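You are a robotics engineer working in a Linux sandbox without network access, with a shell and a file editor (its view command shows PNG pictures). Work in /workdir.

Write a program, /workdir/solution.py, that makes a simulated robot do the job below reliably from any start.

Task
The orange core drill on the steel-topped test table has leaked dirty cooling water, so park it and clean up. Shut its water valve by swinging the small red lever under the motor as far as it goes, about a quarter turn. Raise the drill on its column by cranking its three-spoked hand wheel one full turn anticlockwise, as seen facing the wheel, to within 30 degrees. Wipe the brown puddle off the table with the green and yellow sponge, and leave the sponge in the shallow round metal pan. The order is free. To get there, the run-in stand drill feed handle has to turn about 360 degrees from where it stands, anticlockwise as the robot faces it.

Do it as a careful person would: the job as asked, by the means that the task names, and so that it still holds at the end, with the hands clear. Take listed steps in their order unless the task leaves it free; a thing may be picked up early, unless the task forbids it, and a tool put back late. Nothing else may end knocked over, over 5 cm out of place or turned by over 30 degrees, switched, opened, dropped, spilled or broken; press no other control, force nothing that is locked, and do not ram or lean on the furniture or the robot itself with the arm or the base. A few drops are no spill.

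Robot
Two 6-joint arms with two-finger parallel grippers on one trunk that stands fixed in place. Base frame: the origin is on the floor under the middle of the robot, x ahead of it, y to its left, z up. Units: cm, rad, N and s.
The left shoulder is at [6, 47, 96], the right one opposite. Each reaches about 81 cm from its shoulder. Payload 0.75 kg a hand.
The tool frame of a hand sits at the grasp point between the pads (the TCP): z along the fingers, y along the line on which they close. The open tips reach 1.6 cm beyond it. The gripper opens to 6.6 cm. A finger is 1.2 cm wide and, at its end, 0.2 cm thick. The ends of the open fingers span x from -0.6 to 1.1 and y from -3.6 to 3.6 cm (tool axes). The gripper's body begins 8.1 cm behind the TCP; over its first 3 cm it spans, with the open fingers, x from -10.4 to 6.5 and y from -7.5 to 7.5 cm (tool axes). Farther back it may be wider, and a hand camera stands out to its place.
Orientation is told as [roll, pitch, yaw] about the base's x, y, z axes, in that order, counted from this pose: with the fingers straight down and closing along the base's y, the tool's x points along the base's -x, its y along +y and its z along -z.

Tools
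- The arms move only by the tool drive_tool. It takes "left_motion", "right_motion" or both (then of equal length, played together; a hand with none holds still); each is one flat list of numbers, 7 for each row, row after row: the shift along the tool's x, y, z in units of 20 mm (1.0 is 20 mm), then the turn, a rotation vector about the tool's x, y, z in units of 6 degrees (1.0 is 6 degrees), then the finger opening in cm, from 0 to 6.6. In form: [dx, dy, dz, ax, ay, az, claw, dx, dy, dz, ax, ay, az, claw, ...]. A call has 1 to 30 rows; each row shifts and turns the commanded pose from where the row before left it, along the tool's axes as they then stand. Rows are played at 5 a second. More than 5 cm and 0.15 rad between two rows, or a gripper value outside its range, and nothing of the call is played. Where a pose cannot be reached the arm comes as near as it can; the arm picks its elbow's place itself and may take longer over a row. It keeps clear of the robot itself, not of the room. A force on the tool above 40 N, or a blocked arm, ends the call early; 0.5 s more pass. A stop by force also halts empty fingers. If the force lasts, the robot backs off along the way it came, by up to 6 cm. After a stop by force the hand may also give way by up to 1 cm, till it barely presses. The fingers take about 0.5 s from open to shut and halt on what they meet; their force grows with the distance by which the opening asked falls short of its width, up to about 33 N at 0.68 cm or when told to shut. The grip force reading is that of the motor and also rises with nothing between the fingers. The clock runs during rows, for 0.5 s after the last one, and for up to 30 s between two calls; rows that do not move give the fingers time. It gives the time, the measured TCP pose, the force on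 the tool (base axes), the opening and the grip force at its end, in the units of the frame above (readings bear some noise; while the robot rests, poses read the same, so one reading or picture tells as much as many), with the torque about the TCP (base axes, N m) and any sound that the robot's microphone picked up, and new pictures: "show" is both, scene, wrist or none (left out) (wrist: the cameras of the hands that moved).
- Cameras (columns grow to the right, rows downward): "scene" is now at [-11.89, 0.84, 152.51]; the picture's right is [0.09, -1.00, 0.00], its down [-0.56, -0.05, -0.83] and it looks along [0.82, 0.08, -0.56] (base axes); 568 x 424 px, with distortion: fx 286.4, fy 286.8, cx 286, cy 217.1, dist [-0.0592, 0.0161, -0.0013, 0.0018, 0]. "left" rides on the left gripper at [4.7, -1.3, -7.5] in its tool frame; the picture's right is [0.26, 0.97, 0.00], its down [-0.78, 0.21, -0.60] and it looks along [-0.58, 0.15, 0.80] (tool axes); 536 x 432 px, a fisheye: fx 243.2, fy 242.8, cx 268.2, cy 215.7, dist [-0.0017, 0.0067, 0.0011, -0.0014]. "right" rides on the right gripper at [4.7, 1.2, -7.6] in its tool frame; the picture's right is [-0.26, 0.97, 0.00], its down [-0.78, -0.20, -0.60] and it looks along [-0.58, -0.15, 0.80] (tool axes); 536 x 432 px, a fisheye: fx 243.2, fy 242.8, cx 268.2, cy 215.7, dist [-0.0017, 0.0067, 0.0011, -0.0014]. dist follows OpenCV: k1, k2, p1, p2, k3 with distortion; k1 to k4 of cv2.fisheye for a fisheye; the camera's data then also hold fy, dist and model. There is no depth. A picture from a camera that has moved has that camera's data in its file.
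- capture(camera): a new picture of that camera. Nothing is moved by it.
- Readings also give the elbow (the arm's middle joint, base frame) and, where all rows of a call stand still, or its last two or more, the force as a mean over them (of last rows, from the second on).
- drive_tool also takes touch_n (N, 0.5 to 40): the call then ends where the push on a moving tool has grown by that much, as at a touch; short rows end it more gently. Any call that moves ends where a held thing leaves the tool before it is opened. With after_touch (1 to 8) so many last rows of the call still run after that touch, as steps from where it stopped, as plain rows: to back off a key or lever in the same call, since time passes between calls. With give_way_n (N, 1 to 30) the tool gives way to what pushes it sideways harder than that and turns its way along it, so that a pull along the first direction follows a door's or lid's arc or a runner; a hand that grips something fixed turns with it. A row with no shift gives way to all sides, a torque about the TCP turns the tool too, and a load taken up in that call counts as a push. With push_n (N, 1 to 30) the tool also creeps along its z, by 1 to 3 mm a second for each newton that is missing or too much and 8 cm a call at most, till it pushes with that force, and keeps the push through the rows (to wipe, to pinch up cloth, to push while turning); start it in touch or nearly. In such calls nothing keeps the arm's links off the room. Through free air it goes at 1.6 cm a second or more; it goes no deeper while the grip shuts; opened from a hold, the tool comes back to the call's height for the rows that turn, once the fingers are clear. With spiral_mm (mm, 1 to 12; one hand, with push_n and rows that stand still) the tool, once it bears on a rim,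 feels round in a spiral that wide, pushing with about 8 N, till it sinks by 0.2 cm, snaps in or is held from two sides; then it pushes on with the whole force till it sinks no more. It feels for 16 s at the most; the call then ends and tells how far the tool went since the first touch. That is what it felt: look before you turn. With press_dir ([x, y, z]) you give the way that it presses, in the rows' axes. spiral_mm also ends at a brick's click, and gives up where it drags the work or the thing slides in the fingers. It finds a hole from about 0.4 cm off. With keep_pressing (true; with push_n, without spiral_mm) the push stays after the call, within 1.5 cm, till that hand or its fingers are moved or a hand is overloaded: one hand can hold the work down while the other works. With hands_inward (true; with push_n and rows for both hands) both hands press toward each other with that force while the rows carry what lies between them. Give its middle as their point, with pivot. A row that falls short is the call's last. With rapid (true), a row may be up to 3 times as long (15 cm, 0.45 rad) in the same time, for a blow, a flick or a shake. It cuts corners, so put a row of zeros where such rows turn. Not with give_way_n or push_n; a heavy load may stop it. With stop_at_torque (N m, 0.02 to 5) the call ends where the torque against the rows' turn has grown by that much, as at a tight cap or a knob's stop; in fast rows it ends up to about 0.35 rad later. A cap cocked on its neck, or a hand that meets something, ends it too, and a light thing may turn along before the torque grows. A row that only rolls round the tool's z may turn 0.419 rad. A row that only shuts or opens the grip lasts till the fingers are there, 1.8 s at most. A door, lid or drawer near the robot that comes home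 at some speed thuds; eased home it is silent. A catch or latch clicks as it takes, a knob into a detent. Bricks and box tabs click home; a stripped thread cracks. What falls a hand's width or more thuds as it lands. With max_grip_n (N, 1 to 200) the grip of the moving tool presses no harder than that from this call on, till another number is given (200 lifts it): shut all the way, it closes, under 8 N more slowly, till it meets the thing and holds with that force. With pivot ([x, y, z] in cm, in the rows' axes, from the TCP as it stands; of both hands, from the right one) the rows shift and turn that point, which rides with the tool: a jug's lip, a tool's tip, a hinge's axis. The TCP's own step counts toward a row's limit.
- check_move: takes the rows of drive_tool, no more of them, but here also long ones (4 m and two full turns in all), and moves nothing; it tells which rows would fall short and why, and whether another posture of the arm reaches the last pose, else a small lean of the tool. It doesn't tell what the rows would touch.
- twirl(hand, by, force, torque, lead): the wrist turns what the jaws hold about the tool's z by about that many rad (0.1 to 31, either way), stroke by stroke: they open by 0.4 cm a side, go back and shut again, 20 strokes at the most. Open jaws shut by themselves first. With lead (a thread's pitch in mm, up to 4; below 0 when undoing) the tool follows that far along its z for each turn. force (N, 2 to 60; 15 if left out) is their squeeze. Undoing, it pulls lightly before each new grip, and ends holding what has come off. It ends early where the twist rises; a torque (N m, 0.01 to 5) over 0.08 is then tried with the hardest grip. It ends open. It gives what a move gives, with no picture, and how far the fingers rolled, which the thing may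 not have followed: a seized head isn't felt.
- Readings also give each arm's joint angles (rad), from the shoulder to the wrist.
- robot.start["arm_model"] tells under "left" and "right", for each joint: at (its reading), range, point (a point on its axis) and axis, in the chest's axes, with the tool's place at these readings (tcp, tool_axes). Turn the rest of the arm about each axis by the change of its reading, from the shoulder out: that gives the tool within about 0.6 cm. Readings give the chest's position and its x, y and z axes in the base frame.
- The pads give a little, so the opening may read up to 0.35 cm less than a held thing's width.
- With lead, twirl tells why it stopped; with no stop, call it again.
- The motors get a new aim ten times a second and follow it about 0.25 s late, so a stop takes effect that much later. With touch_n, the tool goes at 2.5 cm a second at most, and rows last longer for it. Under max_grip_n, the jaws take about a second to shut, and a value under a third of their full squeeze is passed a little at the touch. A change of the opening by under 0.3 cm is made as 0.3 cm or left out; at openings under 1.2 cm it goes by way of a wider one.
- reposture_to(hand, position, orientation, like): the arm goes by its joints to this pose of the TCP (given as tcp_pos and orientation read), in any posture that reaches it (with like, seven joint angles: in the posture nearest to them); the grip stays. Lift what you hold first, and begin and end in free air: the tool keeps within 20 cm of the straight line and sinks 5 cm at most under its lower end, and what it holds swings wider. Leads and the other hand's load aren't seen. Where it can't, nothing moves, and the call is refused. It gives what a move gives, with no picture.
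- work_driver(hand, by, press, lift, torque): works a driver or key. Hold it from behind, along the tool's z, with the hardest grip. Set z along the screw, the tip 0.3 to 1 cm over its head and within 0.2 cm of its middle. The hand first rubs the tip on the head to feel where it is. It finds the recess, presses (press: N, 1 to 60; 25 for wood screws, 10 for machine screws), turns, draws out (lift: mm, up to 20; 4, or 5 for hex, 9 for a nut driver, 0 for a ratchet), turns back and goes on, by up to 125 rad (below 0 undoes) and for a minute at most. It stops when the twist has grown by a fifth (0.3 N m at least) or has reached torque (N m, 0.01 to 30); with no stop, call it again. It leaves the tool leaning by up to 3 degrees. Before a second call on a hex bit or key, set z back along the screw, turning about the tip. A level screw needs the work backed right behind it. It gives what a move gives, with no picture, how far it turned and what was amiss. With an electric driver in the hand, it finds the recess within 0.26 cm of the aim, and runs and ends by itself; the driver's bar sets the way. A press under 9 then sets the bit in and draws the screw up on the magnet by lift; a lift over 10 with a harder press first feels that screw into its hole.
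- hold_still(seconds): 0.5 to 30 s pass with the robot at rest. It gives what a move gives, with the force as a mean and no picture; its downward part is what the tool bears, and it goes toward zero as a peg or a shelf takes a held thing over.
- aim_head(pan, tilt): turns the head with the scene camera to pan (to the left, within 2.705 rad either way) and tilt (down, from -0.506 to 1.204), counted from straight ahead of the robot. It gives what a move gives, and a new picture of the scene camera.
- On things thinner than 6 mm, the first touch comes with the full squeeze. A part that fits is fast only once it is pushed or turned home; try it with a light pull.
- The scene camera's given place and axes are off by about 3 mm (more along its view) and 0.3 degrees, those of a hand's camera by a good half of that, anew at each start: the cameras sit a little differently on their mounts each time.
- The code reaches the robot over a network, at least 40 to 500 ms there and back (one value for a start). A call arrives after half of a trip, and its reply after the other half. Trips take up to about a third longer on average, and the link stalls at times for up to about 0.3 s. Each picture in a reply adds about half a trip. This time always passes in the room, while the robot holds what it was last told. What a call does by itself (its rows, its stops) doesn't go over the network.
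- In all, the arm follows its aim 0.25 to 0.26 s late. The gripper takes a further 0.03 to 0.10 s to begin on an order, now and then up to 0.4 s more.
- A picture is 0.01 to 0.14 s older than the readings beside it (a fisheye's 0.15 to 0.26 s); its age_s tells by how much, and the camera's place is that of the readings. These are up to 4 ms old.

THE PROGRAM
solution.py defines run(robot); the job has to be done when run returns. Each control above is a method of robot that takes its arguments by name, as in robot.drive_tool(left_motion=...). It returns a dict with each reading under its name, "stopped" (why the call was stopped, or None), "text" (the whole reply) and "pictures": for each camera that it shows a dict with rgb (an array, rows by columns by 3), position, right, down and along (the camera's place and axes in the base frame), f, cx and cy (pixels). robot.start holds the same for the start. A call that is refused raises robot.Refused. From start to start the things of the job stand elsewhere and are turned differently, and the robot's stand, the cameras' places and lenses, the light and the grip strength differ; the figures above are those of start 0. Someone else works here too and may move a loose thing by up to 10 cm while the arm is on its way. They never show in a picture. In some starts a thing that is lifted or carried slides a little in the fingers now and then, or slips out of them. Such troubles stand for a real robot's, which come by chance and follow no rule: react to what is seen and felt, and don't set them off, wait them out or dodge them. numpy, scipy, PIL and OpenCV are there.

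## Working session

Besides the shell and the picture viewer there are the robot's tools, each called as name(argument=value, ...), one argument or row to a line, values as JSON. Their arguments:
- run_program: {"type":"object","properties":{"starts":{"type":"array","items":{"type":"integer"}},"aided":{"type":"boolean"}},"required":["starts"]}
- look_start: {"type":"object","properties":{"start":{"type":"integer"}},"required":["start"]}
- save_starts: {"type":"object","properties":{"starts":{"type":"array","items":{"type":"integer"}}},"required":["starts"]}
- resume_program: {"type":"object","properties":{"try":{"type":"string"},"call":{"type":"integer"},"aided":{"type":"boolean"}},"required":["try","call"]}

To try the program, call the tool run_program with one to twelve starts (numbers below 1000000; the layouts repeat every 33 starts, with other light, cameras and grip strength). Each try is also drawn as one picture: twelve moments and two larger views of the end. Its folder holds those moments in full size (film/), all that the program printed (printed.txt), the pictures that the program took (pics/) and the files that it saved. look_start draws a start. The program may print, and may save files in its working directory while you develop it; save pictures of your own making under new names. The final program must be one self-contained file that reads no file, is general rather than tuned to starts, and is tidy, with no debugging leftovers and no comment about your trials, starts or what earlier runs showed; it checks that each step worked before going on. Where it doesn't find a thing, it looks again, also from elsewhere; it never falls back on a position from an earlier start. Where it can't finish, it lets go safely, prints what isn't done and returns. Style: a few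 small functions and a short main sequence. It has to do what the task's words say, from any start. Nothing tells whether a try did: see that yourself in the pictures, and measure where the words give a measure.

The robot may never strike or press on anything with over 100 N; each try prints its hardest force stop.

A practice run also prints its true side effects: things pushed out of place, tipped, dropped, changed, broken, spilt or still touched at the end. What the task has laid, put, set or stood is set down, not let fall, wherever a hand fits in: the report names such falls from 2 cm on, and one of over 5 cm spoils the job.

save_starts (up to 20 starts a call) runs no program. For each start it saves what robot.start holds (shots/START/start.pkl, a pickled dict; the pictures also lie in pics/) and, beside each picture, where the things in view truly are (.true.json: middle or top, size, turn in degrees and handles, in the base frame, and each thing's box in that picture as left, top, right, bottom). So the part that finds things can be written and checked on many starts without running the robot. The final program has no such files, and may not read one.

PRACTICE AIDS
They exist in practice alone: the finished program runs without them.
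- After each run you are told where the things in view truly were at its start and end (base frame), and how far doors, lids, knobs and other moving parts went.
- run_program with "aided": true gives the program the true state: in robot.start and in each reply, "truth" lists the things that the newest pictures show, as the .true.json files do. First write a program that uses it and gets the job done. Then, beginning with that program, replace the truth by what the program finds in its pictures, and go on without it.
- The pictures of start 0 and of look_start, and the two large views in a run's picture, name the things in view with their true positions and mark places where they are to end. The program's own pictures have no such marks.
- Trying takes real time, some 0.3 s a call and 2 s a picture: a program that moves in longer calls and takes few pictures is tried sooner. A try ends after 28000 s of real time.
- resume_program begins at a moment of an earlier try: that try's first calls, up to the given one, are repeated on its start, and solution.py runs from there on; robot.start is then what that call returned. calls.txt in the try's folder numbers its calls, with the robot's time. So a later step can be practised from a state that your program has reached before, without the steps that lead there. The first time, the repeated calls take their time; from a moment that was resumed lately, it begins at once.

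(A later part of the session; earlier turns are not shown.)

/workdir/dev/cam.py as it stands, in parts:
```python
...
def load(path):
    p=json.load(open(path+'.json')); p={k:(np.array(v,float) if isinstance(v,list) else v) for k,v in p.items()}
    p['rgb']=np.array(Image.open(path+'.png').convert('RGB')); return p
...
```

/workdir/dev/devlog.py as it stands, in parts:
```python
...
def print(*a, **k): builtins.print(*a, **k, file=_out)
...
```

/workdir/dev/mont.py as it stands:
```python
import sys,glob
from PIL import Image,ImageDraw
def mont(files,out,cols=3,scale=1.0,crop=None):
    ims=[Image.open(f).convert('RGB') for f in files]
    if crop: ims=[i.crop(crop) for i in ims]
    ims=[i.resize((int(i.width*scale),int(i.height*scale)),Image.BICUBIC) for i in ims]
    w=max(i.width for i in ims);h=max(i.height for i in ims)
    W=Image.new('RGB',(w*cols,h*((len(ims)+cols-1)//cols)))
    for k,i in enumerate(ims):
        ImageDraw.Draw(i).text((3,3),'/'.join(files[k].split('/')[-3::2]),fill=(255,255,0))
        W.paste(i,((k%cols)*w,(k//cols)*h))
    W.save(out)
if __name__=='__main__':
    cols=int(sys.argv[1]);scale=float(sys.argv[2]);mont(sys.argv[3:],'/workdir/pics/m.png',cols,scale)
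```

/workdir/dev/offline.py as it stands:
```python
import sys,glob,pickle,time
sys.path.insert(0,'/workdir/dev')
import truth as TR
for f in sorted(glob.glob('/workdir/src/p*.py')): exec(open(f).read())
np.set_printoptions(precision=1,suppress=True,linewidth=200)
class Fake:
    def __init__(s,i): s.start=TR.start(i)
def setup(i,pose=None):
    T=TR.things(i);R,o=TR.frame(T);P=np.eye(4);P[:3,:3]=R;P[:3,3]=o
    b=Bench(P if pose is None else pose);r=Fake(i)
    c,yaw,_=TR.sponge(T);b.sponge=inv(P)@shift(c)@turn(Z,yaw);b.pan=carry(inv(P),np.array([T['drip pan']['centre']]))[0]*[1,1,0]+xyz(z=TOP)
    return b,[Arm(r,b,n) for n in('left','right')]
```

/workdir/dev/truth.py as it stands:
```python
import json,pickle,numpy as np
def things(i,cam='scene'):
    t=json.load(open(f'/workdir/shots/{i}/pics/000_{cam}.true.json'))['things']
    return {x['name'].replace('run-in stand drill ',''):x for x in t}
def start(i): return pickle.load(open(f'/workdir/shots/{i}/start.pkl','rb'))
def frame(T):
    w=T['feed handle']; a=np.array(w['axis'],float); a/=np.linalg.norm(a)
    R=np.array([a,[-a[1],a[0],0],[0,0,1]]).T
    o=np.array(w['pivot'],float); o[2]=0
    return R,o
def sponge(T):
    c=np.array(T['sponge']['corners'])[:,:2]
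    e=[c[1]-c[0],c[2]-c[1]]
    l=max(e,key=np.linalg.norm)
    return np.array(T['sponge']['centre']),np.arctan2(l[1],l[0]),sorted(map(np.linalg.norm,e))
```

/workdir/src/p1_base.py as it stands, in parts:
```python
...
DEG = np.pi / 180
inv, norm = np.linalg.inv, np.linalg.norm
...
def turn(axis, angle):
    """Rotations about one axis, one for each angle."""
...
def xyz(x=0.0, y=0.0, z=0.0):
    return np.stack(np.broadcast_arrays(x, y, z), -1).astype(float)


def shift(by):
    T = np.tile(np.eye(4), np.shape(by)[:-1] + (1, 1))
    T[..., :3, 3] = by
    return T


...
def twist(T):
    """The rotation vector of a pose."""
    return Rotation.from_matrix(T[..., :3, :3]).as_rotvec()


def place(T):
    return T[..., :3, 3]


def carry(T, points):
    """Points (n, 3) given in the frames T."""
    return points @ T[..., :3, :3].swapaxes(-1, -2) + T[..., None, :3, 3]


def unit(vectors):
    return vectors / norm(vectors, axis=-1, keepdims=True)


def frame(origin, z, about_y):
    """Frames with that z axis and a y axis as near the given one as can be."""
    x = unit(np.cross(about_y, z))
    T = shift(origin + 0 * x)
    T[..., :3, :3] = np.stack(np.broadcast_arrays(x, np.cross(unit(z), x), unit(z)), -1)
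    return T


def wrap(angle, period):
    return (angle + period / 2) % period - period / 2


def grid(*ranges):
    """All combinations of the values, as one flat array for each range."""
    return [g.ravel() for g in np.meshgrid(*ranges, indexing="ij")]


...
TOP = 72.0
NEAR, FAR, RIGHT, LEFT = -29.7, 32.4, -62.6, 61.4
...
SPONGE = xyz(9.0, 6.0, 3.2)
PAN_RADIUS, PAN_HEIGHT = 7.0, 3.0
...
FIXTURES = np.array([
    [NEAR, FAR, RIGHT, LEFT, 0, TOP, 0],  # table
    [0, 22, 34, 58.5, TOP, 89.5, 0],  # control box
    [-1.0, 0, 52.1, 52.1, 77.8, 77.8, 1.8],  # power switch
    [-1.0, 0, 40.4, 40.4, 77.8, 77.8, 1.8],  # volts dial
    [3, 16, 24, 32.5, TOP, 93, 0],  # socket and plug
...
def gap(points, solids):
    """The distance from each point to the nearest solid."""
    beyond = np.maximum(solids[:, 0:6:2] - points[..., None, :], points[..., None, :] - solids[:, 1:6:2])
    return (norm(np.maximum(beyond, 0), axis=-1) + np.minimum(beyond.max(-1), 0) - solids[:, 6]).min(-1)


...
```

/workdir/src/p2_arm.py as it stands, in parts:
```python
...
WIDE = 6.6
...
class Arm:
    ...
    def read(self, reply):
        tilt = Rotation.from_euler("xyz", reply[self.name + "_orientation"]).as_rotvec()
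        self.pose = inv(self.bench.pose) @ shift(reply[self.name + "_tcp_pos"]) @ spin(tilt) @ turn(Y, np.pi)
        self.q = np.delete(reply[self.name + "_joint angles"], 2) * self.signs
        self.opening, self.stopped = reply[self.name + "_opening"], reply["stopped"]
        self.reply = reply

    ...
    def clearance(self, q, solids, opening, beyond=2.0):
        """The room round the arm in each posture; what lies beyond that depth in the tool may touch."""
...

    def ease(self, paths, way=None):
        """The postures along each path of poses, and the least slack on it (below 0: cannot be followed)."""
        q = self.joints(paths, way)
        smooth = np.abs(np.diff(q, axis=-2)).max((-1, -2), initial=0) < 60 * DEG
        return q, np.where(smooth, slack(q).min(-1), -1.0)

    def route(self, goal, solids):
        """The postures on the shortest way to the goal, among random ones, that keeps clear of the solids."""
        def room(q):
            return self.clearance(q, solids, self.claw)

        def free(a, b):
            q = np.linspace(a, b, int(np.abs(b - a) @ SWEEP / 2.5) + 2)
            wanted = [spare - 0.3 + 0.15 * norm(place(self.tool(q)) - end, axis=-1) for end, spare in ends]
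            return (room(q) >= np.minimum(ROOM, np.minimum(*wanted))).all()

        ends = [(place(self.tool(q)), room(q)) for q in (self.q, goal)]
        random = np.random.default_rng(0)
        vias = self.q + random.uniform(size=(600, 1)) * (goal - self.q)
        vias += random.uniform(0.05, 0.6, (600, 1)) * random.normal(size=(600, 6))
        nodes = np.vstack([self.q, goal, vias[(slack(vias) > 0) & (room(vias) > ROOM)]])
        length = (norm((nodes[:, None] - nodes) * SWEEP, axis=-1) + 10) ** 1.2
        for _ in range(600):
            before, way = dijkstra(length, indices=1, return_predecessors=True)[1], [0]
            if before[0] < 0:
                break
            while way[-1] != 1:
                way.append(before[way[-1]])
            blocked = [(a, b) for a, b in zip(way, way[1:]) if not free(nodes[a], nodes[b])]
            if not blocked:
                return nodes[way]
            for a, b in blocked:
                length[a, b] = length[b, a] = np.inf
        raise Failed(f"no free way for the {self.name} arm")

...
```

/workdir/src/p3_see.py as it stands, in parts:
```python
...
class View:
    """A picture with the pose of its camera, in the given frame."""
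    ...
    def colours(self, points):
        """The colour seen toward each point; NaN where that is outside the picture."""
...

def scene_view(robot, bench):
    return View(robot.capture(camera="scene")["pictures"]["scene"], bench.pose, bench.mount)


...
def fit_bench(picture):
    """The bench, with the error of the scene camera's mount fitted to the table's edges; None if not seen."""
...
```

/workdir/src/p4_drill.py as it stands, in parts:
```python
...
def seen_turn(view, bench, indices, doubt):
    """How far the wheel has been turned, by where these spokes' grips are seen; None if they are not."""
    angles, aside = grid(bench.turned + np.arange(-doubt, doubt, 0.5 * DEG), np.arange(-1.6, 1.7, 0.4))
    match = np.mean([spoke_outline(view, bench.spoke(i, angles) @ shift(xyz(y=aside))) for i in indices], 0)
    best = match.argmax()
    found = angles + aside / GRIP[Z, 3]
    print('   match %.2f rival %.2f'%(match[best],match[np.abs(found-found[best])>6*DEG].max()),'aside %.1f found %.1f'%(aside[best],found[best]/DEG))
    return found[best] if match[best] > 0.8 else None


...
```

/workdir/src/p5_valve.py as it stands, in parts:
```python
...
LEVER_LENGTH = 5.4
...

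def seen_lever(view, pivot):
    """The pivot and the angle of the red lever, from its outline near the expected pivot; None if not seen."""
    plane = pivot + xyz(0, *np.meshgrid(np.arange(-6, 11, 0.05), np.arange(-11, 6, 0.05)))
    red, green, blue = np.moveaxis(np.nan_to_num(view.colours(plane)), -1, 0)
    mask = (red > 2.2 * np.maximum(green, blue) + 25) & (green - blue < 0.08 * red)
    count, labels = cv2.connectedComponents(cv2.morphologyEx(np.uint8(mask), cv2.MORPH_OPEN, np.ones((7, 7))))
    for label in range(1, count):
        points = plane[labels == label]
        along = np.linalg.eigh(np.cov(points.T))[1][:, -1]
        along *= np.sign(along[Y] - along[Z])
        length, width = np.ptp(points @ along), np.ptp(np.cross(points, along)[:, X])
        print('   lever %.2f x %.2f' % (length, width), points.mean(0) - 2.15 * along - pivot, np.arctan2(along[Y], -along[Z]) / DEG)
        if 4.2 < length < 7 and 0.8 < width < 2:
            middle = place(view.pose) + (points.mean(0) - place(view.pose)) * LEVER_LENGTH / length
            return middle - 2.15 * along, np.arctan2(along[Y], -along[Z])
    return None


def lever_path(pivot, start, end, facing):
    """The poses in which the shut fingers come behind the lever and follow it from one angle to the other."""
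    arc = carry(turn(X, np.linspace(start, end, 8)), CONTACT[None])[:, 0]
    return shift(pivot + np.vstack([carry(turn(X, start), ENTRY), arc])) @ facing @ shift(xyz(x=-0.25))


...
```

```bash
cd /workdir; cut -c1-170 runs/018_start6/log.txt; cut -c1-170 runs/019_start28/log.txt; python3 dev/mont.py 4 0.7 $(ls runs/018_start6/pics/*_right.png | tail -2) $(ls runs/019_start28/pics/*_left.png | tail -2)
```

```text
      view 1 scene scene_view sp [-10.8  52.1  73.6] 79
   match 1.21 rival 0.89 aside -0.8 found 349.3
(array([ 30. , -15. ,  30. ,   1. ,  20.2,   2.2]), array([-92.,  20., 150., 105., 103.,  40.]))
137.5 r travel<shut_valve  n39 [ -6.4 -10.8  97.3] lag [-0.2 -0.3 -0.2] F [ 1 -5  6] op 6.6 [-104   21  155   92  105   34] valve 80.0 
      view 2 right hand_view<shut_valve valve 80.0
   lever 5.87 x 2.00 [-0.   4.4  0.9] 5.995265405215644
139.0 r grip<push_lever<sh n3 [ -6.3 -10.7  97.2] lag [-0.3 -0.4 -0.1] F [ 0 -4  4] op 0.0 [-104   21  155   92  106   34] valve 80.0 
140.4 r move<push_lever<sh n4 [-4.4 -8.  98. ] lag [-0.2 -0.3  0.2] F [  4  -5 -16] op 0.0 [-94  18 157 102 104  35] valve 80.0 
141.2 r move<push_lever<sh n1 [-4.7 -8.2 98. ] lag [ 0.  -0.6 -0.2] F [-2  6  8] op 0.0 [-95  18 157 101 104  35] valve 80.0 
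142.4 r move<push_lever<sh n3 [-2.  -7.1 98.7] lag [-0.  -0.4  0.5] F [ -4   1 -14] op 0.0 [-86  17 156 111 103  38] valve 78.4 
143.2 r move<push_lever<sh n1 [-2.4 -7.  98.6] lag [-0.4 -0.3  0.2] F [ 5 -3 -8] op 0.0 [-87  17 156 109 103  37] valve 78.1 
147.4 r push_lever<shut_va n18 [ -2.6  -1.6 101.4] lag [-0.2 -0.2  1.2] F [ -5  -8 -24] op 0.0 [-76  13 156 111 106  39] valve -0.0 
148.6 r push_lever<shut_va n3 [ -2.7  -3.5 100.1] lag [-0.1 -0.5 -0.3] F [0 3 6] op 0.0 [-81  14 156 108 104  37] valve 0.0 
149.9 r push_lever<shut_va n4 [-6.3 -6.5 98.6] lag [-0.3 -0.4 -0.1] F [ 3 -1  7] op 0.0 [-96  18 156  92 106  33] valve 0.0 
151.5 r grip<push_lever<sh n3 [-6.4 -6.6 98.5] lag [-0.2 -0.4 -0.1] F [ 3 -1  1] op 6.6 [-96  18 156  92 106  33] valve 0.0 
153.1 r move<shut_valve    n5 [ -5.8 -10.8  97.2] lag [-0.  -0.7  0.1] F [-3  4  7] op 6.6 [-103   21  155   95  105   34] valve 0.0 
      view 3 right hand_view<shut_valve valve 0.0
   lever 1.24 x 0.92 [-0.   4.4  2.6] -41.8450742402435
   lever 4.55 x 1.05 [0.  4.6 1. ] 89.63077356952338
      view 1 scene scene_view sp [-9.1 55.9 73.6] 82
   match 1.13 rival 0.83 aside -1.2 found 355.1
(array([-15. ,   0. ,   0. ,   1. ,  11.1,   3. ]), array([-23.,  59.,  48., 102.,  55.,  70.]))
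133.5 l travel<shut_valve  n25 [-7.5 -6.8 99.5] lag [ 0.1  0.  -0.7] F [-6 19  2] op 6.6 [-27  45  72 107  61  58] valve 80.0 
134.8 l move<shut_valve    n2 [-6.2 -7.  99.2] lag [-0.1 -0.  -0.8] F [-8 20  2] op 6.6 [-26  47  70 107  60  59] valve 80.0 
      view 2 left hand_view<shut_valve valve 80.0
   lever 5.39 x 1.35 [0.  0.9 0.3] 6.830276028399706
137.2 l grip<push_lever<sh n3 [-6.1 -7.1 99.1] lag [-0.2  0.1 -0.6] F [-7 19  4] op 0.0 [-26  47  69 107  60  59] valve 80.0 
138.8 l move<push_lever<sh n3 [-4. -9. 99.] lag [ 0.1 -0.1 -0.7] F [-10  23   3] op 0.0 [-25  53  58 104  58  64] valve 80.0 
140.1 l move<push_lever<sh n2 [-3.8 -9.3 98. ] lag [-0.   0.1 -0.5] F [-10  23   4] op 0.0 [-24  53  58 102  56  65] valve 80.0 
141.6 l move<push_lever<sh n3 [ -1.7 -10.   98.6] lag [ 0.3  0.1 -0.2] F [-13  26   2] op 0.0 [-23  57  50 103  55  68] valve 80.0 
142.7 l move<push_lever<sh n1 [-1.4 -9.9 98.6] lag [ 0.1  0.2 -0.6] F [-9 20  2] op 0.0 [-22  57  50 102  54  69] valve 80.0 
143.9 l move<push_lever<sh n1 [-1.3 -9.6 98.1] lag [-0.2 -0.  -0.6] F [-5 13  2] op 0.0 [-22  57  49 100  54  71] valve 80.0 
145.0 l move<push_lever<sh n1 [-1.4 -9.7 97.7] lag [-0.4 -0.1 -0.2] F [  4 -13   1] op 0.0 [-22  57  50 100  54  70] valve 80.0 
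146.1 l move<push_lever<sh n1 [ -1.5 -10.   98. ] lag [-0.4  0.1 -0.1] F [  7 -14   2] op 0.0 [-23  57  50 102  54  69] valve 80.0 
152.0 l push_lever<shut_va n25 [ -2.   -4.6 101.1] lag [0.  0.4 1.1] F [ 1 -3 -4] op 0.0 [-23  57  52 106  74  66] valve -0.0 
153.7 l push_lever<shut_va n4 [-1.8 -6.3 98.5] lag [-0.1  0.1  0.9] F [ 3 -8 -4] op 0.0 [-23  57  52 103  66  68] valve 0.0 
155.4 l push_lever<shut_va n4 [-6.5 -6.  97.5] lag [-0.4  0.3  1.6] F [  8 -25  -8] op 0.0 [-28  53  62 102  71  64] valve 0.0 
157.2 l grip<push_lever<sh n3 [-6.5 -6.  97.5] lag [-0.4  0.2  1.6] F [  8 -22  -8] op 6.6 [-28  53  62 102  71  63] valve 0.0 
159.1 l move<shut_valve    n5 [-6.3 -6.7 98.9] lag [-0.2  0.2  1.6] F [  6 -22  -7] op 6.6 [-26  46  70 107  60  59] valve 0.0 
      view 3 left hand_view<shut_valve valve 0.0
   lever 5.47 x 1.18 [0.  0.7 0.4] 86.59380028816916
```

View /workdir/pics/m.png

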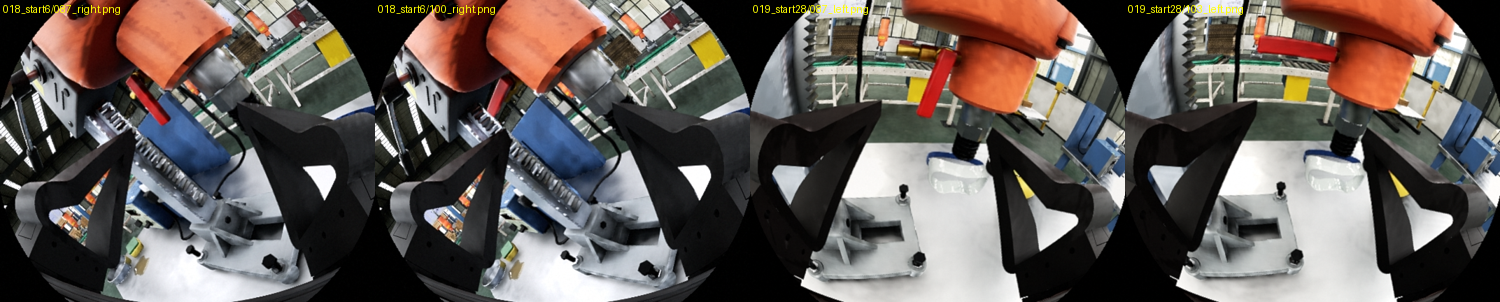

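```bash
cd /workdir; cat > dev/t6.py <<'E'
exec(open('/workdir/dev/offline.py').read())
from PIL import Image
ims=[];B={}
for i in range(33):
    st=TR.start(i);b=fit_bench(st['pictures']['scene']);B[i]=(b.pose,b.mount)
    v=View(st['pictures']['scene'],b.pose,b.mount)
    P=xyz(*np.meshgrid(np.arange(4,-33,-.2),np.arange(66,28,-.2),indexing='ij'),75)
    ims.append(np.nan_to_num(v.colours(P)).astype(np.uint8))
pickle.dump(B,open('/workdir/dev/benches.pkl','wb'))
ims+=[0*ims[0]]*2
Image.fromarray(np.vstack([np.hstack(ims[k:k+7]) for k in range(0,35,7)])).save('/workdir/pics/m.png')
E
python3 dev/t6.py
```

```text
(no output)
```

View /workdir/pics/m.png

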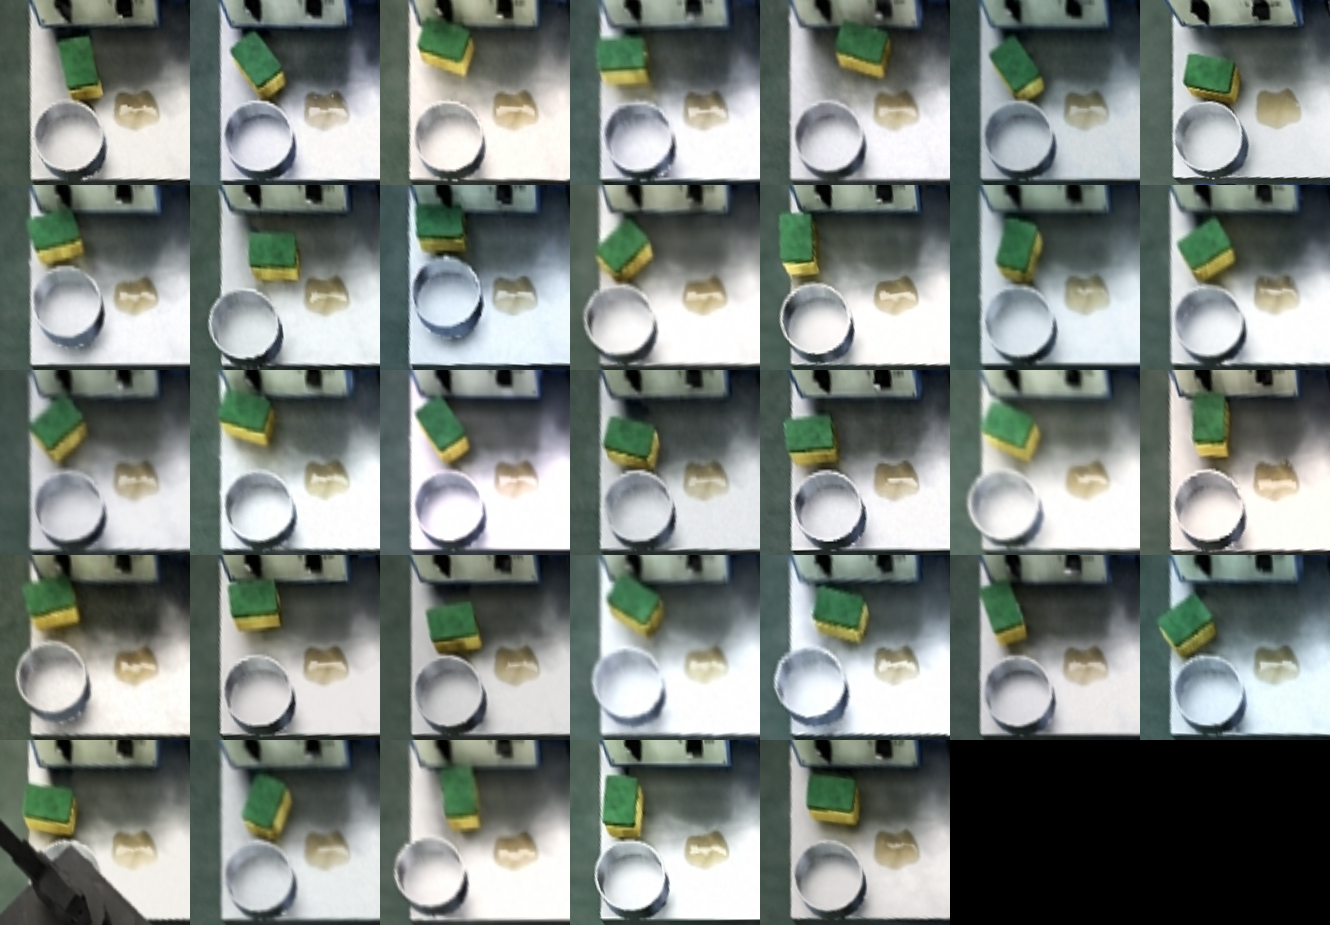

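```bash
cd /workdir; cat > dev/t7.py <<'E'
exec(open('/workdir/dev/offline.py').read())
np.set_printoptions(precision=2)
B=pickle.load(open('/workdir/dev/benches.pkl','rb'))
S=[];F=[];P=[];T=[];Yl=[]
for i in range(33):
    st=TR.start(i);tb,_=setup(i);v=View(st['pictures']['scene'],*B[i])
    c=v.colours(carry(tb.sponge,xyz(*grid(np.arange(-3.3,3.4,.3),np.arange(-1.8,1.9,.3),[1.6]))))
    f=v.colours(xyz(*grid(np.arange(-25,0,.4),np.arange(62.5,70,.4),[72])))
    p=v.colours(xyz(*grid(np.arange(-17.5,-13,.3),np.arange(37.5,42,.3),[72])))
    t=v.colours(xyz(*grid(np.arange(-28,-3,.4),np.arange(22,33,.4),[72])))
    g=lambda c:(c[:,1]-np.maximum(c[:,0],c[:,2]))/(c[:,1]+20)
    g2=lambda c:(2*c[:,1]-c[:,0]-c[:,2])/(2*c[:,1]+30)
    y=lambda c:(c[:,0]-c[:,2])/(c[:,0]+20)
    print(i,np.median(c,0).round(),'g',np.percentile(g(c),[2,50]),'g2',np.percentile(g2(c),[2,50]),'floor',np.percentile(g(f),[50,99]),np.percentile(g2(f),[50,99]),'pud',np.percentile(y(p),[10,50,99]),'table',np.percentile(y(t),[50,99]))
E
python3 dev/t7.py
```

```text
0 [ 54. 102.  61.] g [0.31 0.34] g2 [0.35 0.38] floor [0.1  0.12] [0.12 0.14] pud [0.18 0.24 0.35] table [0.03 0.04]
1 [ 62. 120.  82.] g [0.24 0.27] g2 [0.32 0.35] floor [0.02 0.04] [0.09 0.12] pud [0.1  0.15 0.25] table [-0.01  0.02]
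2 [ 62. 113.  69.] g [0.31 0.34] g2 [0.35 0.37] floor [0.1  0.12] [0.11 0.14] pud [0.19 0.27 0.34] table [0.04 0.06]
3 [ 66. 123.  82.] g [0.25 0.28] g2 [0.32 0.35] floor [0.04 0.1 ] [0.1  0.17] pud [0.12 0.17 0.26] table [-0.01  0.01]
4 [ 52. 100.  63.] g [0.29 0.31] g2 [0.34 0.36] floor [0.06 0.09] [0.1  0.13] pud [0.15 0.2  0.32] table [-0.02  0.  ]
5 [45. 96. 63.] g [0.26 0.28] g2 [0.35 0.38] floor [0.04 0.07] [0.13 0.15] pud [0.08 0.13 0.23] table [-0.07 -0.03]
6 [ 59. 115.  72.] g [0.3  0.33] g2 [0.35 0.39] floor [0.07 0.08] [0.11 0.12] pud [0.2  0.26 0.3 ] table [-0.02 -0.01]
7 [ 60. 111.  72.] g [0.29 0.3 ] g2 [0.34 0.36] floor [0.07 0.1 ] [0.12 0.14] pud [0.15 0.23 0.3 ] table [-0.02 -0.  ]
8 [ 55. 109.  68.] g [0.3  0.32] g2 [0.35 0.38] floor [0.08 0.11] [0.12 0.15] pud [0.17 0.23 0.3 ] table [-0.03 -0.02]
9 [42. 90. 63.] g [0.23 0.25] g2 [0.33 0.36] floor [-0.    0.02] [0.1  0.12] pud [0.06 0.1  0.19] table [-0.11 -0.05]
10 [ 67. 123.  77.] g [0.31 0.32] g2 [0.35 0.37] floor [0.09 0.11] [0.11 0.13] pud [0.18 0.26 0.32] table [0.   0.02]
11 [ 65. 124.  80.] g [0.28 0.3 ] g2 [0.35 0.37] floor [0.07 0.29] [0.12 0.35] pud [0.14 0.21 0.3 ] table [0.   0.02]
12 [ 48. 103.  65.] g [0.29 0.3 ] g2 [0.37 0.39] floor [0.05 0.07] [0.13 0.15] pud [0.12 0.16 0.19] table [-0.07 -0.04]
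13 [ 63. 122.  78.] g [0.29 0.31] g2 [0.35 0.38] floor [0.06 0.07] [0.12 0.14] pud [0.14 0.19 0.24] table [-0.01  0.  ]
14 [ 57. 105.  68.] g [0.28 0.29] g2 [0.33 0.36] floor [0.05 0.07] [0.1  0.12] pud [0.14 0.2  0.27] table [-0.02 -0.  ]
15 [ 61. 116.  74.] g [0.28 0.31] g2 [0.35 0.37] floor [0.08 0.11] [0.12 0.15] pud [0.12 0.18 0.27] table [-0.    0.01]
16 [ 63. 116.  81.] g [0.24 0.26] g2 [0.31 0.33] floor [-0.01  0.01] [0.06 0.08] pud [0.11 0.17 0.26] table [0. 0.]
17 [ 56. 108.  69.] g [0.29 0.31] g2 [0.35 0.37] floor [0.07 0.1 ] [0.11 0.14] pud [0.13 0.17 0.27] table [-0.03 -0.02]
18 [ 65. 119.  78.] g [0.27 0.29] g2 [0.33 0.36] floor [0.06 0.17] [0.1  0.22] pud [0.14 0.2  0.3 ] table [-0.    0.01]
19 [ 77. 140.  91.] g [0.29 0.3 ] g2 [0.34 0.36] floor [0.08 0.1 ] [0.11 0.14] pud [0.15 0.23 0.28] table [0.   0.02]
20 [ 67. 116.  74.] g [0.29 0.31] g2 [0.33 0.35] floor [0.08 0.1 ] [0.1  0.11] pud [0.16 0.22 0.35] table [0.02 0.06]
21 [ 60. 105.  62.] g [0.31 0.34] g2 [0.34 0.37] floor [0.11 0.19] [0.13 0.2 ] pud [0.19 0.28 0.39] table [0.04 0.07]
22 [ 58. 107.  66.] g [0.3  0.32] g2 [0.34 0.37] floor [0.09 0.11] [0.12 0.13] pud [0.17 0.22 0.32] table [0.02 0.02]
23 [ 55. 103.  64.] g [0.3  0.32] g2 [0.34 0.37] floor [0.09 0.1 ] [0.11 0.13] pud [0.18 0.22 0.32] table [0.   0.01]
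24 [ 64. 121.  80.] g [0.27 0.29] g2 [0.33 0.36] floor [0.05 0.07] [0.11 0.12] pud [0.09 0.14 0.25] table [-0.  0.]
25 [ 55. 112.  75.] g [0.26 0.28] g2 [0.34 0.37] floor [0.02 0.04] [0.1  0.12] pud [0.08 0.13 0.22] table [-0.  0.]
26 [ 55. 104.  67.] g [0.27 0.29] g2 [0.33 0.36] floor [0.05 0.07] [0.1  0.12] pud [0.13 0.19 0.29] table [-0.    0.02]
27 [ 54. 115.  78.] g [0.26 0.28] g2 [0.35 0.38] floor [0.03 0.23] [0.13 0.31] pud [0.04 0.09 0.19] table [-0.1  -0.05]
28 [ 66. 122.  71.] g [0.34 0.36] g2 [0.36 0.39] floor [0.1  0.18] [0.12 0.2 ] pud [0.17 0.21 0.33] table [0.03 0.04]
29 [ 56. 106.  68.] g [0.29 0.31] g2 [0.35 0.37] floor [0.07 0.09] [0.11 0.13] pud [0.14 0.19 0.28] table [-0.02 -0.01]
30 [ 62. 113.  71.] g [0.3  0.31] g2 [0.34 0.36] floor [0.09 0.1 ] [0.1  0.12] pud [0.15 0.21 0.33] table [0.01 0.03]
31 [ 70. 134.  84.] g [0.3  0.32] g2 [0.36 0.38] floor [0.08 0.1 ] [0.13 0.15] pud [0.13 0.21 0.31] table [-0.  0.]
32 [50. 98. 60.] g [0.31 0.33] g2 [0.36 0.38] floor [0.08 0.1 ] [0.12 0.14] pud [0.2  0.28 0.31] table [0.02 0.04]
```

```bash
cd /workdir; python3 - <<'E'
p='/workdir/src/p3_see.py';s=open(p).read().rstrip()+'\n'
s=s.replace('''def scene_view(robot, bench):''','''def patches(view, plane, test):
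    """The points of each patch of the plane whose colour passes the test, filled out to its hull; largest first."""
    mask = np.uint8(test(*np.moveaxis(view.colours(plane), -1, 0)))
    outlines = cv2.findContours(cv2.morphologyEx(mask, cv2.MORPH_OPEN, np.ones((5, 5))), cv2.RETR_EXTERNAL,
                                cv2.CHAIN_APPROX_SIMPLE)[0]
    return sorted((plane[cv2.fillConvexPoly(0 * mask, cv2.convexHull(o), 1) > 0] for o in outlines), key=len)[::-1]


def oblong(points):
    """The middle, the long way, the length and the width of a flat patch."""
    spread, ways = np.linalg.eigh(np.cov(points.T))
    return points.mean(0), ways[:, 2], *np.sqrt(12 * spread[:0:-1])


def scene_view(robot, bench):''')
open(p,'w').write(s)
p='/workdir/src/p5_valve.py';s=open(p).read()
a=s.index('def seen_lever');b=s.index('def lever_path')
s=s[:a]+'''def is_red(red, green, blue):
    return (red > 2.2 * np.maximum(green, blue) + 25) & (green - blue < 0.08 * red)


def seen_lever(view, pivot):
    """The pivot and the angle of the red lever, from its outline near the expected pivot; None if not seen."""
    plane = pivot + xyz(0, *np.meshgrid(np.arange(-7, 13, 0.07), np.arange(-11, 6, 0.07)))
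    for middle, along, length, width in map(oblong, patches(view, plane, is_red)):
        along *= np.sign(along[Y] - along[Z])
        print('   lever %.2f x %.2f' % (length, width), middle - 2.15 * along - pivot, np.arctan2(along[Y], -along[Z]) / DEG)
        if 4 < length < 7 and 0.8 < width < 2.4:
            middle += (middle - place(view.pose)) * (LEVER_LENGTH / length - 1)
            return middle - 2.15 * along, np.arctan2(along[Y], -along[Z])
    return None


'''+s[b:]
open(p,'w').write(s)
E
cat > src/p6_table.py <<'E'
# ---------------------------------------------------------------- finding the sponge, the pan and the puddle

def front_of_table(z, step):
    return xyz(*np.meshgrid(np.arange(NEAR - 3, 3, step), np.arange(0, LEFT + 5, step), indexing="ij"), z)


def is_green(red, green, blue):
    return (2 * green - red - blue > 0.48 * green + 7) & (green > 1.25 * red)


def seen_sponge(view, close=False):
    """The frame of the sponge, x along it, from its green top; a close view takes its distance from the width."""
    for middle, along, length, width in map(oblong, patches(view, front_of_table(TOP + SPONGE[Z], 0.1), is_green)):
        print('   sponge %.2f x %.2f' % (length, width), middle, 'yaw %.0f' % (wrap(np.arctan2(along[Y], along[X]), np.pi) / DEG))
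        if 7 < length < 14 and 4.5 < width < 8.5:
            middle += (middle - place(view.pose)) * (SPONGE[Y] / width - 1) * close
            return shift(middle - xyz(z=SPONGE[Z] / 2)) @ turn(Z, np.arctan2(along[Y], along[X]))
    return None


def seen_pan(view):
    """The middle of the pan's floor, from its bright rim; None if not seen."""
    plane = front_of_table(TOP + PAN_HEIGHT, 0.2)
    light = np.log(view.colours(plane).min(-1) + 20)
    round_ = np.arange(0, 360, 6) * DEG
    votes = []
    for way in np.c_[np.cos(round_), np.sin(round_)]:
        inner, rim, outer = (cv2.warpAffine(light, np.c_[np.eye(2), -way[::-1] * (PAN_RADIUS + off) / 0.2], light.shape[::-1], borderValue=np.nan)
                             for off in (-0.7, -0.15, 0.4))
        votes.append(np.nan_to_num(np.clip(rim - inner, -0.12, 0.12) + np.clip(rim - outer, -0.12, 0.12)))
    match = np.mean(votes, 0) / 0.24
    best = plane.reshape(-1, 3)[match.argmax()]
    print('   pan', best, 'match %.2f rival %.2f' % (match.max(), match[norm(plane - best, axis=-1) > 2].max()))
    return best - xyz(z=PAN_HEIGHT) if match.max() > 0.25 else None
E
cat > dev/t8.py <<'E'
exec(open('/workdir/dev/offline.py').read())
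B=pickle.load(open('/workdir/dev/benches.pkl','rb'))
import io,contextlib
for i in range(33):
    st=TR.start(i);tb,_=setup(i);v=View(st['pictures']['scene'],*B[i]);rel=inv(B[i][0])@tb.pose
    o=io.StringIO()
    with contextlib.redirect_stdout(o):
        t=time.time();s=seen_sponge(v);p=seen_pan(v);t=time.time()-t
    e=inv(rel@tb.sponge)@s
    L=o.getvalue().split('\n')
    print(i,L[0][9:22],place(s)-place(rel@tb.sponge),'%.1f'%(wrap(twist(e)[2],np.pi)/DEG),'pan',None if p is None else p-carry(rel,tb.pan[None])[0],L[-2][L[-2].index('match'):],'%.1f'%t)
E
python3 dev/t8.py
```

```text
0  10.54 x 6.45 [0.8 0.8 0. ] 0.6 pan [0.8 1.  0. ] match 0.58 rival 0.21 0.1
1  10.01 x 6.58 [1.  0.1 0. ] -7.3 pan [0.9 0.5 0. ] match 0.55 rival 0.23 0.1
2  9.08 x 7.11  [ 0.5 -0.8  0. ] 4.7 pan [ 0.5 -0.1  0. ] match 0.49 rival 0.21 0.1
3  9.33 x 6.86  [-0.1 -0.2  0. ] 8.1 pan [0.1 0.3 0. ] match 0.44 rival 0.21 0.1
4  9.76 x 6.66  [ 0.7 -0.   0. ] 3.4 pan [1.  0.3 0. ] match 0.51 rival 0.19 0.1
5  9.96 x 6.66  [0.7 0.4 0. ] -8.7 pan [0.7 0.9 0. ] match 0.47 rival 0.20 0.1
6  9.27 x 6.57  [-0.1 -0.1  0. ] 0.2 pan [0.3 0.3 0. ] match 0.49 rival 0.20 0.1
7  9.45 x 6.66  [ 0.3 -0.2  0. ] -0.7 pan [0.7 0.2 0. ] match 0.47 rival 0.18 0.1
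8  9.20 x 6.90  [0.1 0.  0. ] 0.1 pan [0.4 0.4 0. ] match 0.49 rival 0.23 0.1
9  9.36 x 6.87  [-0.5 -0.   0. ] -2.8 pan [0.4 0.5 0. ] match 0.45 rival 0.21 0.1
10  9.82 x 6.53  [0.4 0.3 0. ] 6.3 pan [0.1 0.5 0. ] match 0.42 rival 0.24 0.1
11  9.91 x 6.80  [0.2 0.9 0. ] -2.2 pan [0.3 0.9 0. ] match 0.64 rival 0.24 0.1
12  10.68 x 6.41 [1.1 0.8 0. ] 4.7 pan [1.  1.2 0. ] match 0.45 rival 0.19 0.1
13  9.70 x 6.97  [1.2 0.  0. ] 12.0 pan [1.  0.8 0. ] match 0.43 rival 0.19 0.1
14  9.26 x 6.32  [0.5 0.3 0. ] 2.7 pan [0.9 0.8 0. ] match 0.42 rival 0.18 0.1
15  9.54 x 6.70  [0.4 0.4 0. ] 8.1 pan [0.6 1.  0. ] match 0.56 rival 0.21 0.1
16  8.92 x 6.27  [ 0.4 -0.6  0. ] -6.1 pan [ 0.8 -0.1  0. ] match 0.48 rival 0.20 0.1
17  8.81 x 6.85  [ 0.5 -0.1  0. ] 3.7 pan [0.9 0.4 0. ] match 0.42 rival 0.24 0.1
18  9.41 x 6.91  [-0.1 -0.4  0. ] 2.6 pan [0.2 0.  0. ] match 0.47 rival 0.23 0.1
19  8.64 x 6.71  [ 0.9 -0.2  0. ] 3.3 pan [1.2 0.1 0. ] match 0.43 rival 0.20 0.1
20  9.48 x 6.19  [0.4 0.3 0. ] -0.8 pan [0.8 0.8 0. ] match 0.55 rival 0.21 0.1
21  9.56 x 6.66  [0.3 0.4 0. ] 3.7 pan [0.3 0.5 0. ] match 0.50 rival 0.19 0.1
22  9.27 x 6.77  [-0.1  0.4  0. ] 2.0 pan [0.4 0.8 0. ] match 0.52 rival 0.21 0.1
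23  9.10 x 6.69  [0.4 0.1 0. ] 4.0 pan [0.6 0.7 0. ] match 0.47 rival 0.21 0.1
24  8.73 x 6.98  [ 0.5 -0.   0. ] -0.8 pan [0.6 0.2 0. ] match 0.36 rival 0.16 0.1
25  9.02 x 7.35  [0.5 0.8 0. ] -6.2 pan [0.6 1.1 0. ] match 0.48 rival 0.20 0.1
26  9.15 x 6.41  [-0.5 -0.5  0. ] -3.7 pan [-0.1  0.   0. ] match 0.44 rival 0.19 0.1
27  9.66 x 6.93  [ 0.5 -0.3  0. ] -4.7 pan [ 0.7 -0.   0. ] match 0.45 rival 0.22 0.1
28  9.39 x 6.77  [0.5 0.5 0. ] 4.3 pan None match 0.20 rival 0.17 0.1
29  10.15 x 6.32 [0.1 0.1 0. ] 7.1 pan [0.1 0.6 0. ] match 0.35 rival 0.19 0.1
30  9.58 x 6.31  [-0.3  0.   0. ] -0.6 pan [-0.1  0.2  0. ] match 0.40 rival 0.17 0.1
31  10.11 x 6.28 [1.1 0.8 0. ] -2.0 pan [1.3 1.1 0. ] match 0.53 rival 0.22 0.1
32  9.14 x 7.29  [0.3 0.2 0. ] 0.6 pan [0.4 0.7 0. ] match 0.56 rival 0.20 0.1
```

```bash
cd /workdir; python3 - <<'E'
p='/workdir/src/p3_see.py';s=open(p).read()
a=s.index('def oblong');b=s.index('def scene_view')
s=s[:a]+'''def oblong(points):
    """The middle, the long way, the length and the width of the least rectangle round a flat patch."""
    middle, ways = points.mean(0), np.linalg.eigh(np.cov(points.T))[1][:, 1:]
    a, b, c, _ = cv2.boxPoints(cv2.minAreaRect(np.float32((points - middle) @ ways))) @ ways.T
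    across, along = sorted([a - b, c - b], key=norm)
    return middle + (a + c) / 2, unit(along), norm(along), norm(across)


'''+s[b:]
open(p,'w').write(s)
E
python3 dev/t8.py | cut -c1-48 | paste - - 
```

```text
0  10.85 x 6.67 [0.8 0.8 0. ] 0.1 pan [0.8 1.  0	1  10.74 x 7.14 [1.2 0.2 0. ] -0.0 pan [0.9 0.5 
2  9.69 x 7.69  [ 0.7 -0.8  0. ] -0.2 pan [ 0.5 	3  9.72 x 7.47  [ 0.1 -0.1  0. ] 0.0 pan [0.1 0.
4  10.36 x 7.18 [0.8 0.2 0. ] 1.5 pan [1.  0.3 0	5  10.82 x 7.00 [0.9 0.7 0. ] -2.5 pan [0.7 0.9 
6  9.55 x 6.74  [-0.1 -0.1  0. ] 1.2 pan [0.3 0.	7  10.15 x 7.18 [ 0.4 -0.2  0. ] 0.3 pan [0.7 0.
8  9.50 x 7.10  [ 0.2 -0.   0. ] -0.2 pan [0.4 0	9  9.80 x 7.30  [-0.3 -0.1  0. ] -1.6 pan [0.4 0
10  10.26 x 6.66 [0.5 0.1 0. ] 2.3 pan [0.1 0.5 	11  10.10 x 7.00 [0.1 0.8 0. ] -1.2 pan [0.3 0.9
12  11.08 x 6.82 [1.1 0.8 0. ] 1.3 pan [1.  1.2 	13  10.15 x 7.79 [1.3 0.3 0. ] -0.5 pan [1.  0.8
14  9.69 x 6.86  [0.5 0.4 0. ] 2.9 pan [0.9 0.8 	15  10.14 x 7.12 [0.5 0.5 0. ] -0.3 pan [0.6 1. 
16  9.42 x 6.64  [ 0.6 -0.6  0. ] -2.2 pan [ 0.8	17  9.23 x 7.51  [ 0.8 -0.1  0. ] 0.2 pan [0.9 0
18  9.85 x 7.29  [ 0.  -0.3  0. ] 0.2 pan [0.2 0	19  9.12 x 7.20  [ 1.  -0.2  0. ] -3.5 pan [1.2 
20  9.60 x 6.40  [0.4 0.2 0. ] 1.2 pan [0.8 0.8 	21  10.21 x 7.03 [0.4 0.4 0. ] 0.6 pan [0.3 0.5 
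22  9.62 x 7.10  [-0.1  0.3  0. ] -1.7 pan [0.4 	23  9.51 x 7.06  [0.4 0.1 0. ] 1.6 pan [0.6 0.7 
24  9.35 x 7.43  [ 0.7 -0.   0. ] -0.1 pan [0.6 	25  9.43 x 7.71  [0.6 0.8 0. ] -1.1 pan [0.6 1.1
26  9.59 x 6.79  [-0.4 -0.6  0. ] 0.4 pan [-0.1 	27  10.15 x 7.26 [ 0.6 -0.3  0. ] -3.4 pan [ 0.7
28  9.67 x 7.33  [0.6 0.5 0. ] -3.1 pan None mat	29  10.66 x 6.89 [0.  0.2 0. ] 2.4 pan [0.1 0.6 
30  9.97 x 6.63  [-0.4  0.1  0. ] -4.6 pan [-0.1	31  10.66 x 6.46 [1.3 0.8 0. ] -0.6 pan [1.3 1.1
32  9.52 x 7.50  [0.3 0.1 0. ] -0.4 pan [0.4 0.7	
```

```bash
cd /workdir; python3 - <<'E'
p='/workdir/src/p3_see.py';s=open(p).read()
a=s.index('def oblong');b=s.index('def scene_view')
s=s[:a]+'''def oblong(points):
    """The middle, the long way, the length and the width of a flat, four-sided patch."""
    middle, ways = points.mean(0), np.linalg.eigh(np.cov(points.T))[1][:, 1:]
    a, b, c, _ = cv2.boxPoints(cv2.minAreaRect(np.float32((points - middle) @ ways))) @ ways.T
    sides = unit(np.array(sorted([a - b, c - b], key=norm, reverse=True)))
    return middle, sides[0], *np.sqrt(12) * (points @ sides.T).std(0)


'''+s[b:]
open(p,'w').write(s)

p='/workdir/src/p2_arm.py';s=open(p).read()
a=s.index('    def ease(');b=s.index('    def route(')
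s=s[:b]+'''    def rate(self, paths, solids, opening, beyond=2.0, way=None):
        """How well each path can be followed with room to spare; minus infinity if it cannot."""
        q, spare = self.ease(paths, way)
        room = np.full(len(paths), -1.0)
        for k in np.flatnonzero(spare > 0):
            room[k] = self.clearance(q[k], solids, opening, beyond).min()
        return np.where(room > 0.3, np.minimum(spare, 25 * DEG) + 0.25 * np.minimum(room, 2.5), -np.inf)

'''+s[b:]
open(p,'w').write(s)
E
cat >> src/p6_table.py <<'E'


def seen_puddle(view, sponge):
    """The points of the table top that are stained brown, leaving out the sponge's surroundings."""
    plane = front_of_table(TOP, 0.2)
    red, _, blue = np.moveaxis(view.colours(plane), -1, 0)
    steel = (gap(plane + xyz(z=0.1), FIXTURES[1:]) > 2) & (plane[..., X] > NEAR + 1.5) & (plane[..., Y] < LEFT - 1.5) & (red > 70)
    tint = (red - blue) / (red + 20)
    tint -= np.median(tint[steel])
    foam = cv2.dilate(np.uint8(tint > 0.45), np.ones((13, 13))) > 0
    stains = patches(view, plane, lambda *_: steel & ~foam & (tint > 0.08))
    return np.vstack(stains) if stains else None
E
cat > src/p7_sponge.py <<'E'
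# ---------------------------------------------------------------- wiping

PINCH = 3.6
HOVER, ABOVE = shift(xyz(z=-8)), shift(xyz(z=-4.2))
ALL_ROUND = np.arange(0, 360, 10) * DEG


def holding(tilt, lean=0.0):
    """The pose of a tool that holds the sponge by its sides, in the sponge's frame."""
    return shift(xyz(z=0.8)) @ turn(X, lean) @ turn(Y, np.pi - tilt)


def lifted(poses, height):
    return shift(xyz(z=height)) @ poses


def lanes(puddle, yaw):
    """Frames of a sponge that goes sideways over the puddle and back, starting beside it."""
    seen = carry(turn(Z, -yaw), puddle)
    (near, right, _), (far, left, _) = seen.min(0), seen.max(0)
    stops = xyz([near + 3.2, near + 3.2, far - 3.2, far - 3.2], [right - 3.5, left - 0.5, left - 0.5, right - 3.5], TOP + SPONGE[Z] / 2)
    return turn(Z, yaw) @ shift(stops)


def plan_wipe(arm, hold, puddle):
    """The best frames for wiping with this hold, and their worth."""
    options = np.array([lanes(puddle, yaw) for yaw in ALL_ROUND])
    worth = arm.rate(options @ hold, arm.bench.solids(without=["sponge"]), PINCH, beyond=-2)
    return options[worth.argmax()], worth.max()


def plan_lay(arm, hold):
    """The best frame for laying the sponge in the pan with this hold, and its worth."""
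    options = shift(arm.bench.pan + xyz(z=SPONGE[Z] / 2 + 0.3)) @ turn(Z, ALL_ROUND)
    paths = np.stack([lifted(options, 5), options], 1) @ hold
    worth = arm.rate(paths, arm.bench.solids(without=["sponge"]), WIDE, beyond=-3)
    return options[worth.argmax()], worth.max()


def plan_hold(arm, sponge, puddle):
    """The sponge's frame, one end first, and a hold that serves for the rest of the job; None if there is none."""
    plans, solids = [], arm.bench.solids(without=["sponge"])
    for tilt, lean in zip(*grid(np.arange(0, 41, 10) * DEG, [-8 * DEG, 0, 8 * DEG])):
        hold, ends = holding(tilt, lean), sponge @ turn(Z, np.array([0, np.pi]))
        worth = arm.rate(np.stack([ends @ hold @ HOVER, ends @ hold], 1), solids, WIDE, beyond=-2)
        if worth.max() > 0:
            all_ = [worth.max(), plan_lay(arm, hold)[1], plan_wipe(arm, hold, puddle)[1]]
            plans.append((min(all_) + 0.3 * sum(all_) - abs(lean), ends[worth.argmax()], hold, np.array([tilt / DEG, lean / DEG] + all_)))
    best = max(plans, key=lambda plan: plan[0], default=[-1])
    print('   hold', best[-1])
    return best[1:3] if best[0] > 0 else None
E
cat > dev/t9.py <<'E'
exec(open('/workdir/dev/offline.py').read())
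np.set_printoptions(precision=2)
B=pickle.load(open('/workdir/dev/benches.pkl','rb'))
for i in range(33):
    b,arms=setup(i);arm=min(arms,key=lambda a:norm(place(a.shoulder)[:2]-[-15,50]))
    v=View(TR.start(i)['pictures']['scene'],*B[i]);pud=seen_puddle(v,b.sponge)
    d=place(b.sponge)-place(arm.shoulder)
    print(i,arm.name[0],'D %.0f phi %.0f'%(norm(d[:2]),wrap(twist(b.sponge)[2]-np.arctan2(d[1],d[0]),np.pi)/DEG),'pud',len(pud),pud.min(0)[:2].round(1),pud.max(0)[:2].round(1),end='')
    plan_hold(arm,b.sponge,pud)
E
time python3 dev/t9.py
```

```text
0 l D 63 phi 31 pud 1577 [-19.1  34.8] [-11.3  43.8]   hold [30.    0.    0.74  0.96  0.74]
1 l D 63 phi 54 pud 1684 [-19.3  35.2] [-4.9 58.6]   hold [30.    0.    0.68  0.96  0.78]
2 l D 69 phi -88 pud 2064 [-19.3  34.8] [-2.7 59.4]   hold -1
3 l D 64 phi -73 pud 2177 [-19.3  35.2] [-9.9 58.6]   hold -1
4 l D 69 phi -84 pud 1720 [-19.1  35. ] [-8.3 50. ]   hold -1
5 l D 62 phi 52 pud 1579 [-19.3  35. ] [-6.7 58.4]   hold [30.    0.    0.74  0.96  0.78]
6 r D 61 phi 10 pud 1576 [-19.3  35. ] [-11.5  44. ]   hold [20.    8.    0.62  0.79  0.97]
7 l D 66 phi -60 pud 1529 [-19.3  35. ] [-8.3 51.2]   hold -1
8 l D 63 phi -70 pud 1691 [-19.3  35. ] [-11.3  52.6]   hold [20.    8.    0.31  0.86  0.69]
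9 l D 69 phi -69 pud 1528 [-19.5  35.2] [-11.7  44. ]   hold -1
10 l D 64 phi -26 pud 1516 [-19.1  35. ] [-4.1 59.8]   hold [30.    8.    0.62  0.75  0.17]
11 l D 63 phi 13 pud 1415 [-19.1  35. ] [-11.5  43.8]   hold [30.    0.    0.79  0.96  0.79]
12 l D 59 phi 3 pud 1543 [-19.3  34.8] [-11.5  43.8]   hold [20.    0.    0.78  1.06  0.91]
13 l D 59 phi -40 pud 1538 [-19.1  35. ] [-11.5  50.6]   hold [20.    0.    0.9   1.06  0.9 ]
14 l D 64 phi -33 pud 1745 [-19.3  35. ] [-6.7 59.8]   hold [30.    0.    0.78  0.96  0.69]
15 l D 66 phi 88 pud 1837 [-18.9  35.2] [-8.3 56.8]   hold -1
16 l D 64 phi 50 pud 1464 [-18.7  35.6] [-4.3 59.2]   hold [30.    0.    0.66  0.96  0.78]
17 l D 62 phi -87 pud 1645 [-19.3  35. ] [-5.5 50.6]   hold [20.    8.    0.43  0.86  0.54]
18 l D 61 phi -74 pud 1566 [-19.3  35.2] [-11.5  58.6]   hold [20.    8.    0.68  0.86  0.64]
19 l D 63 phi 78 pud 1800 [-19.1  35. ] [-2.9 59.8]   hold -1
20 l D 70 phi 15 pud 1783 [-19.1  34.8] [-2.1 52. ]   hold [40.   -8.    0.3   0.61  -inf]
21 l D 66 phi -63 pud 2020 [-19.1  35. ] [-8.3 58.6]   hold -1
22 l D 66 phi -68 pud 1867 [-19.1  35. ] [-8.9 55.8]   hold -1
23 l D 61 phi -66 pud 1573 [-19.3  35. ] [-11.3  44. ]   hold [20.    0.    0.37  1.06  0.85]
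24 l D 66 phi 74 pud 1626 [-18.9  35.4] [-2.7 59.6]   hold -1
25 l D 65 phi -84 pud 1679 [-19.3  34.8] [-2.9 47. ]   hold -1
26 l D 64 phi 34 pud 1579 [-19.3  35.2] [-11.3  53.2]   hold [30.    0.    0.64  0.96  0.74]
27 l D 61 phi -39 pud 1585 [-19.3  35. ] [-11.3  44. ]   hold [20.    0.    0.71  1.06  0.74]
28 l D 34 phi 69 pud 1612 [-18.9  35. ] [-11.3  59.8]   hold [20.    0.    0.6   0.51  0.39]
29 l D 62 phi -7 pud 1546 [-19.1  35.2] [-11.3  44. ]   hold [20.    0.    0.73  1.06  0.85]
30 l D 70 phi 24 pud 1707 [-19.1  35.2] [-2.5 50. ]   hold [40.   -8.    0.56  0.6   -inf]
31 l D 62 phi 9 pud 1469 [-18.9  35. ] [-2.1 53.8]   hold [30.    8.    0.74  0.76  0.44]
32 l D 60 phi -77 pud 1797 [-19.1  34.8] [-11.3  53.6]   hold -1
real	0m7.822s
user	0m6.911s
sys	0m0.389s
```

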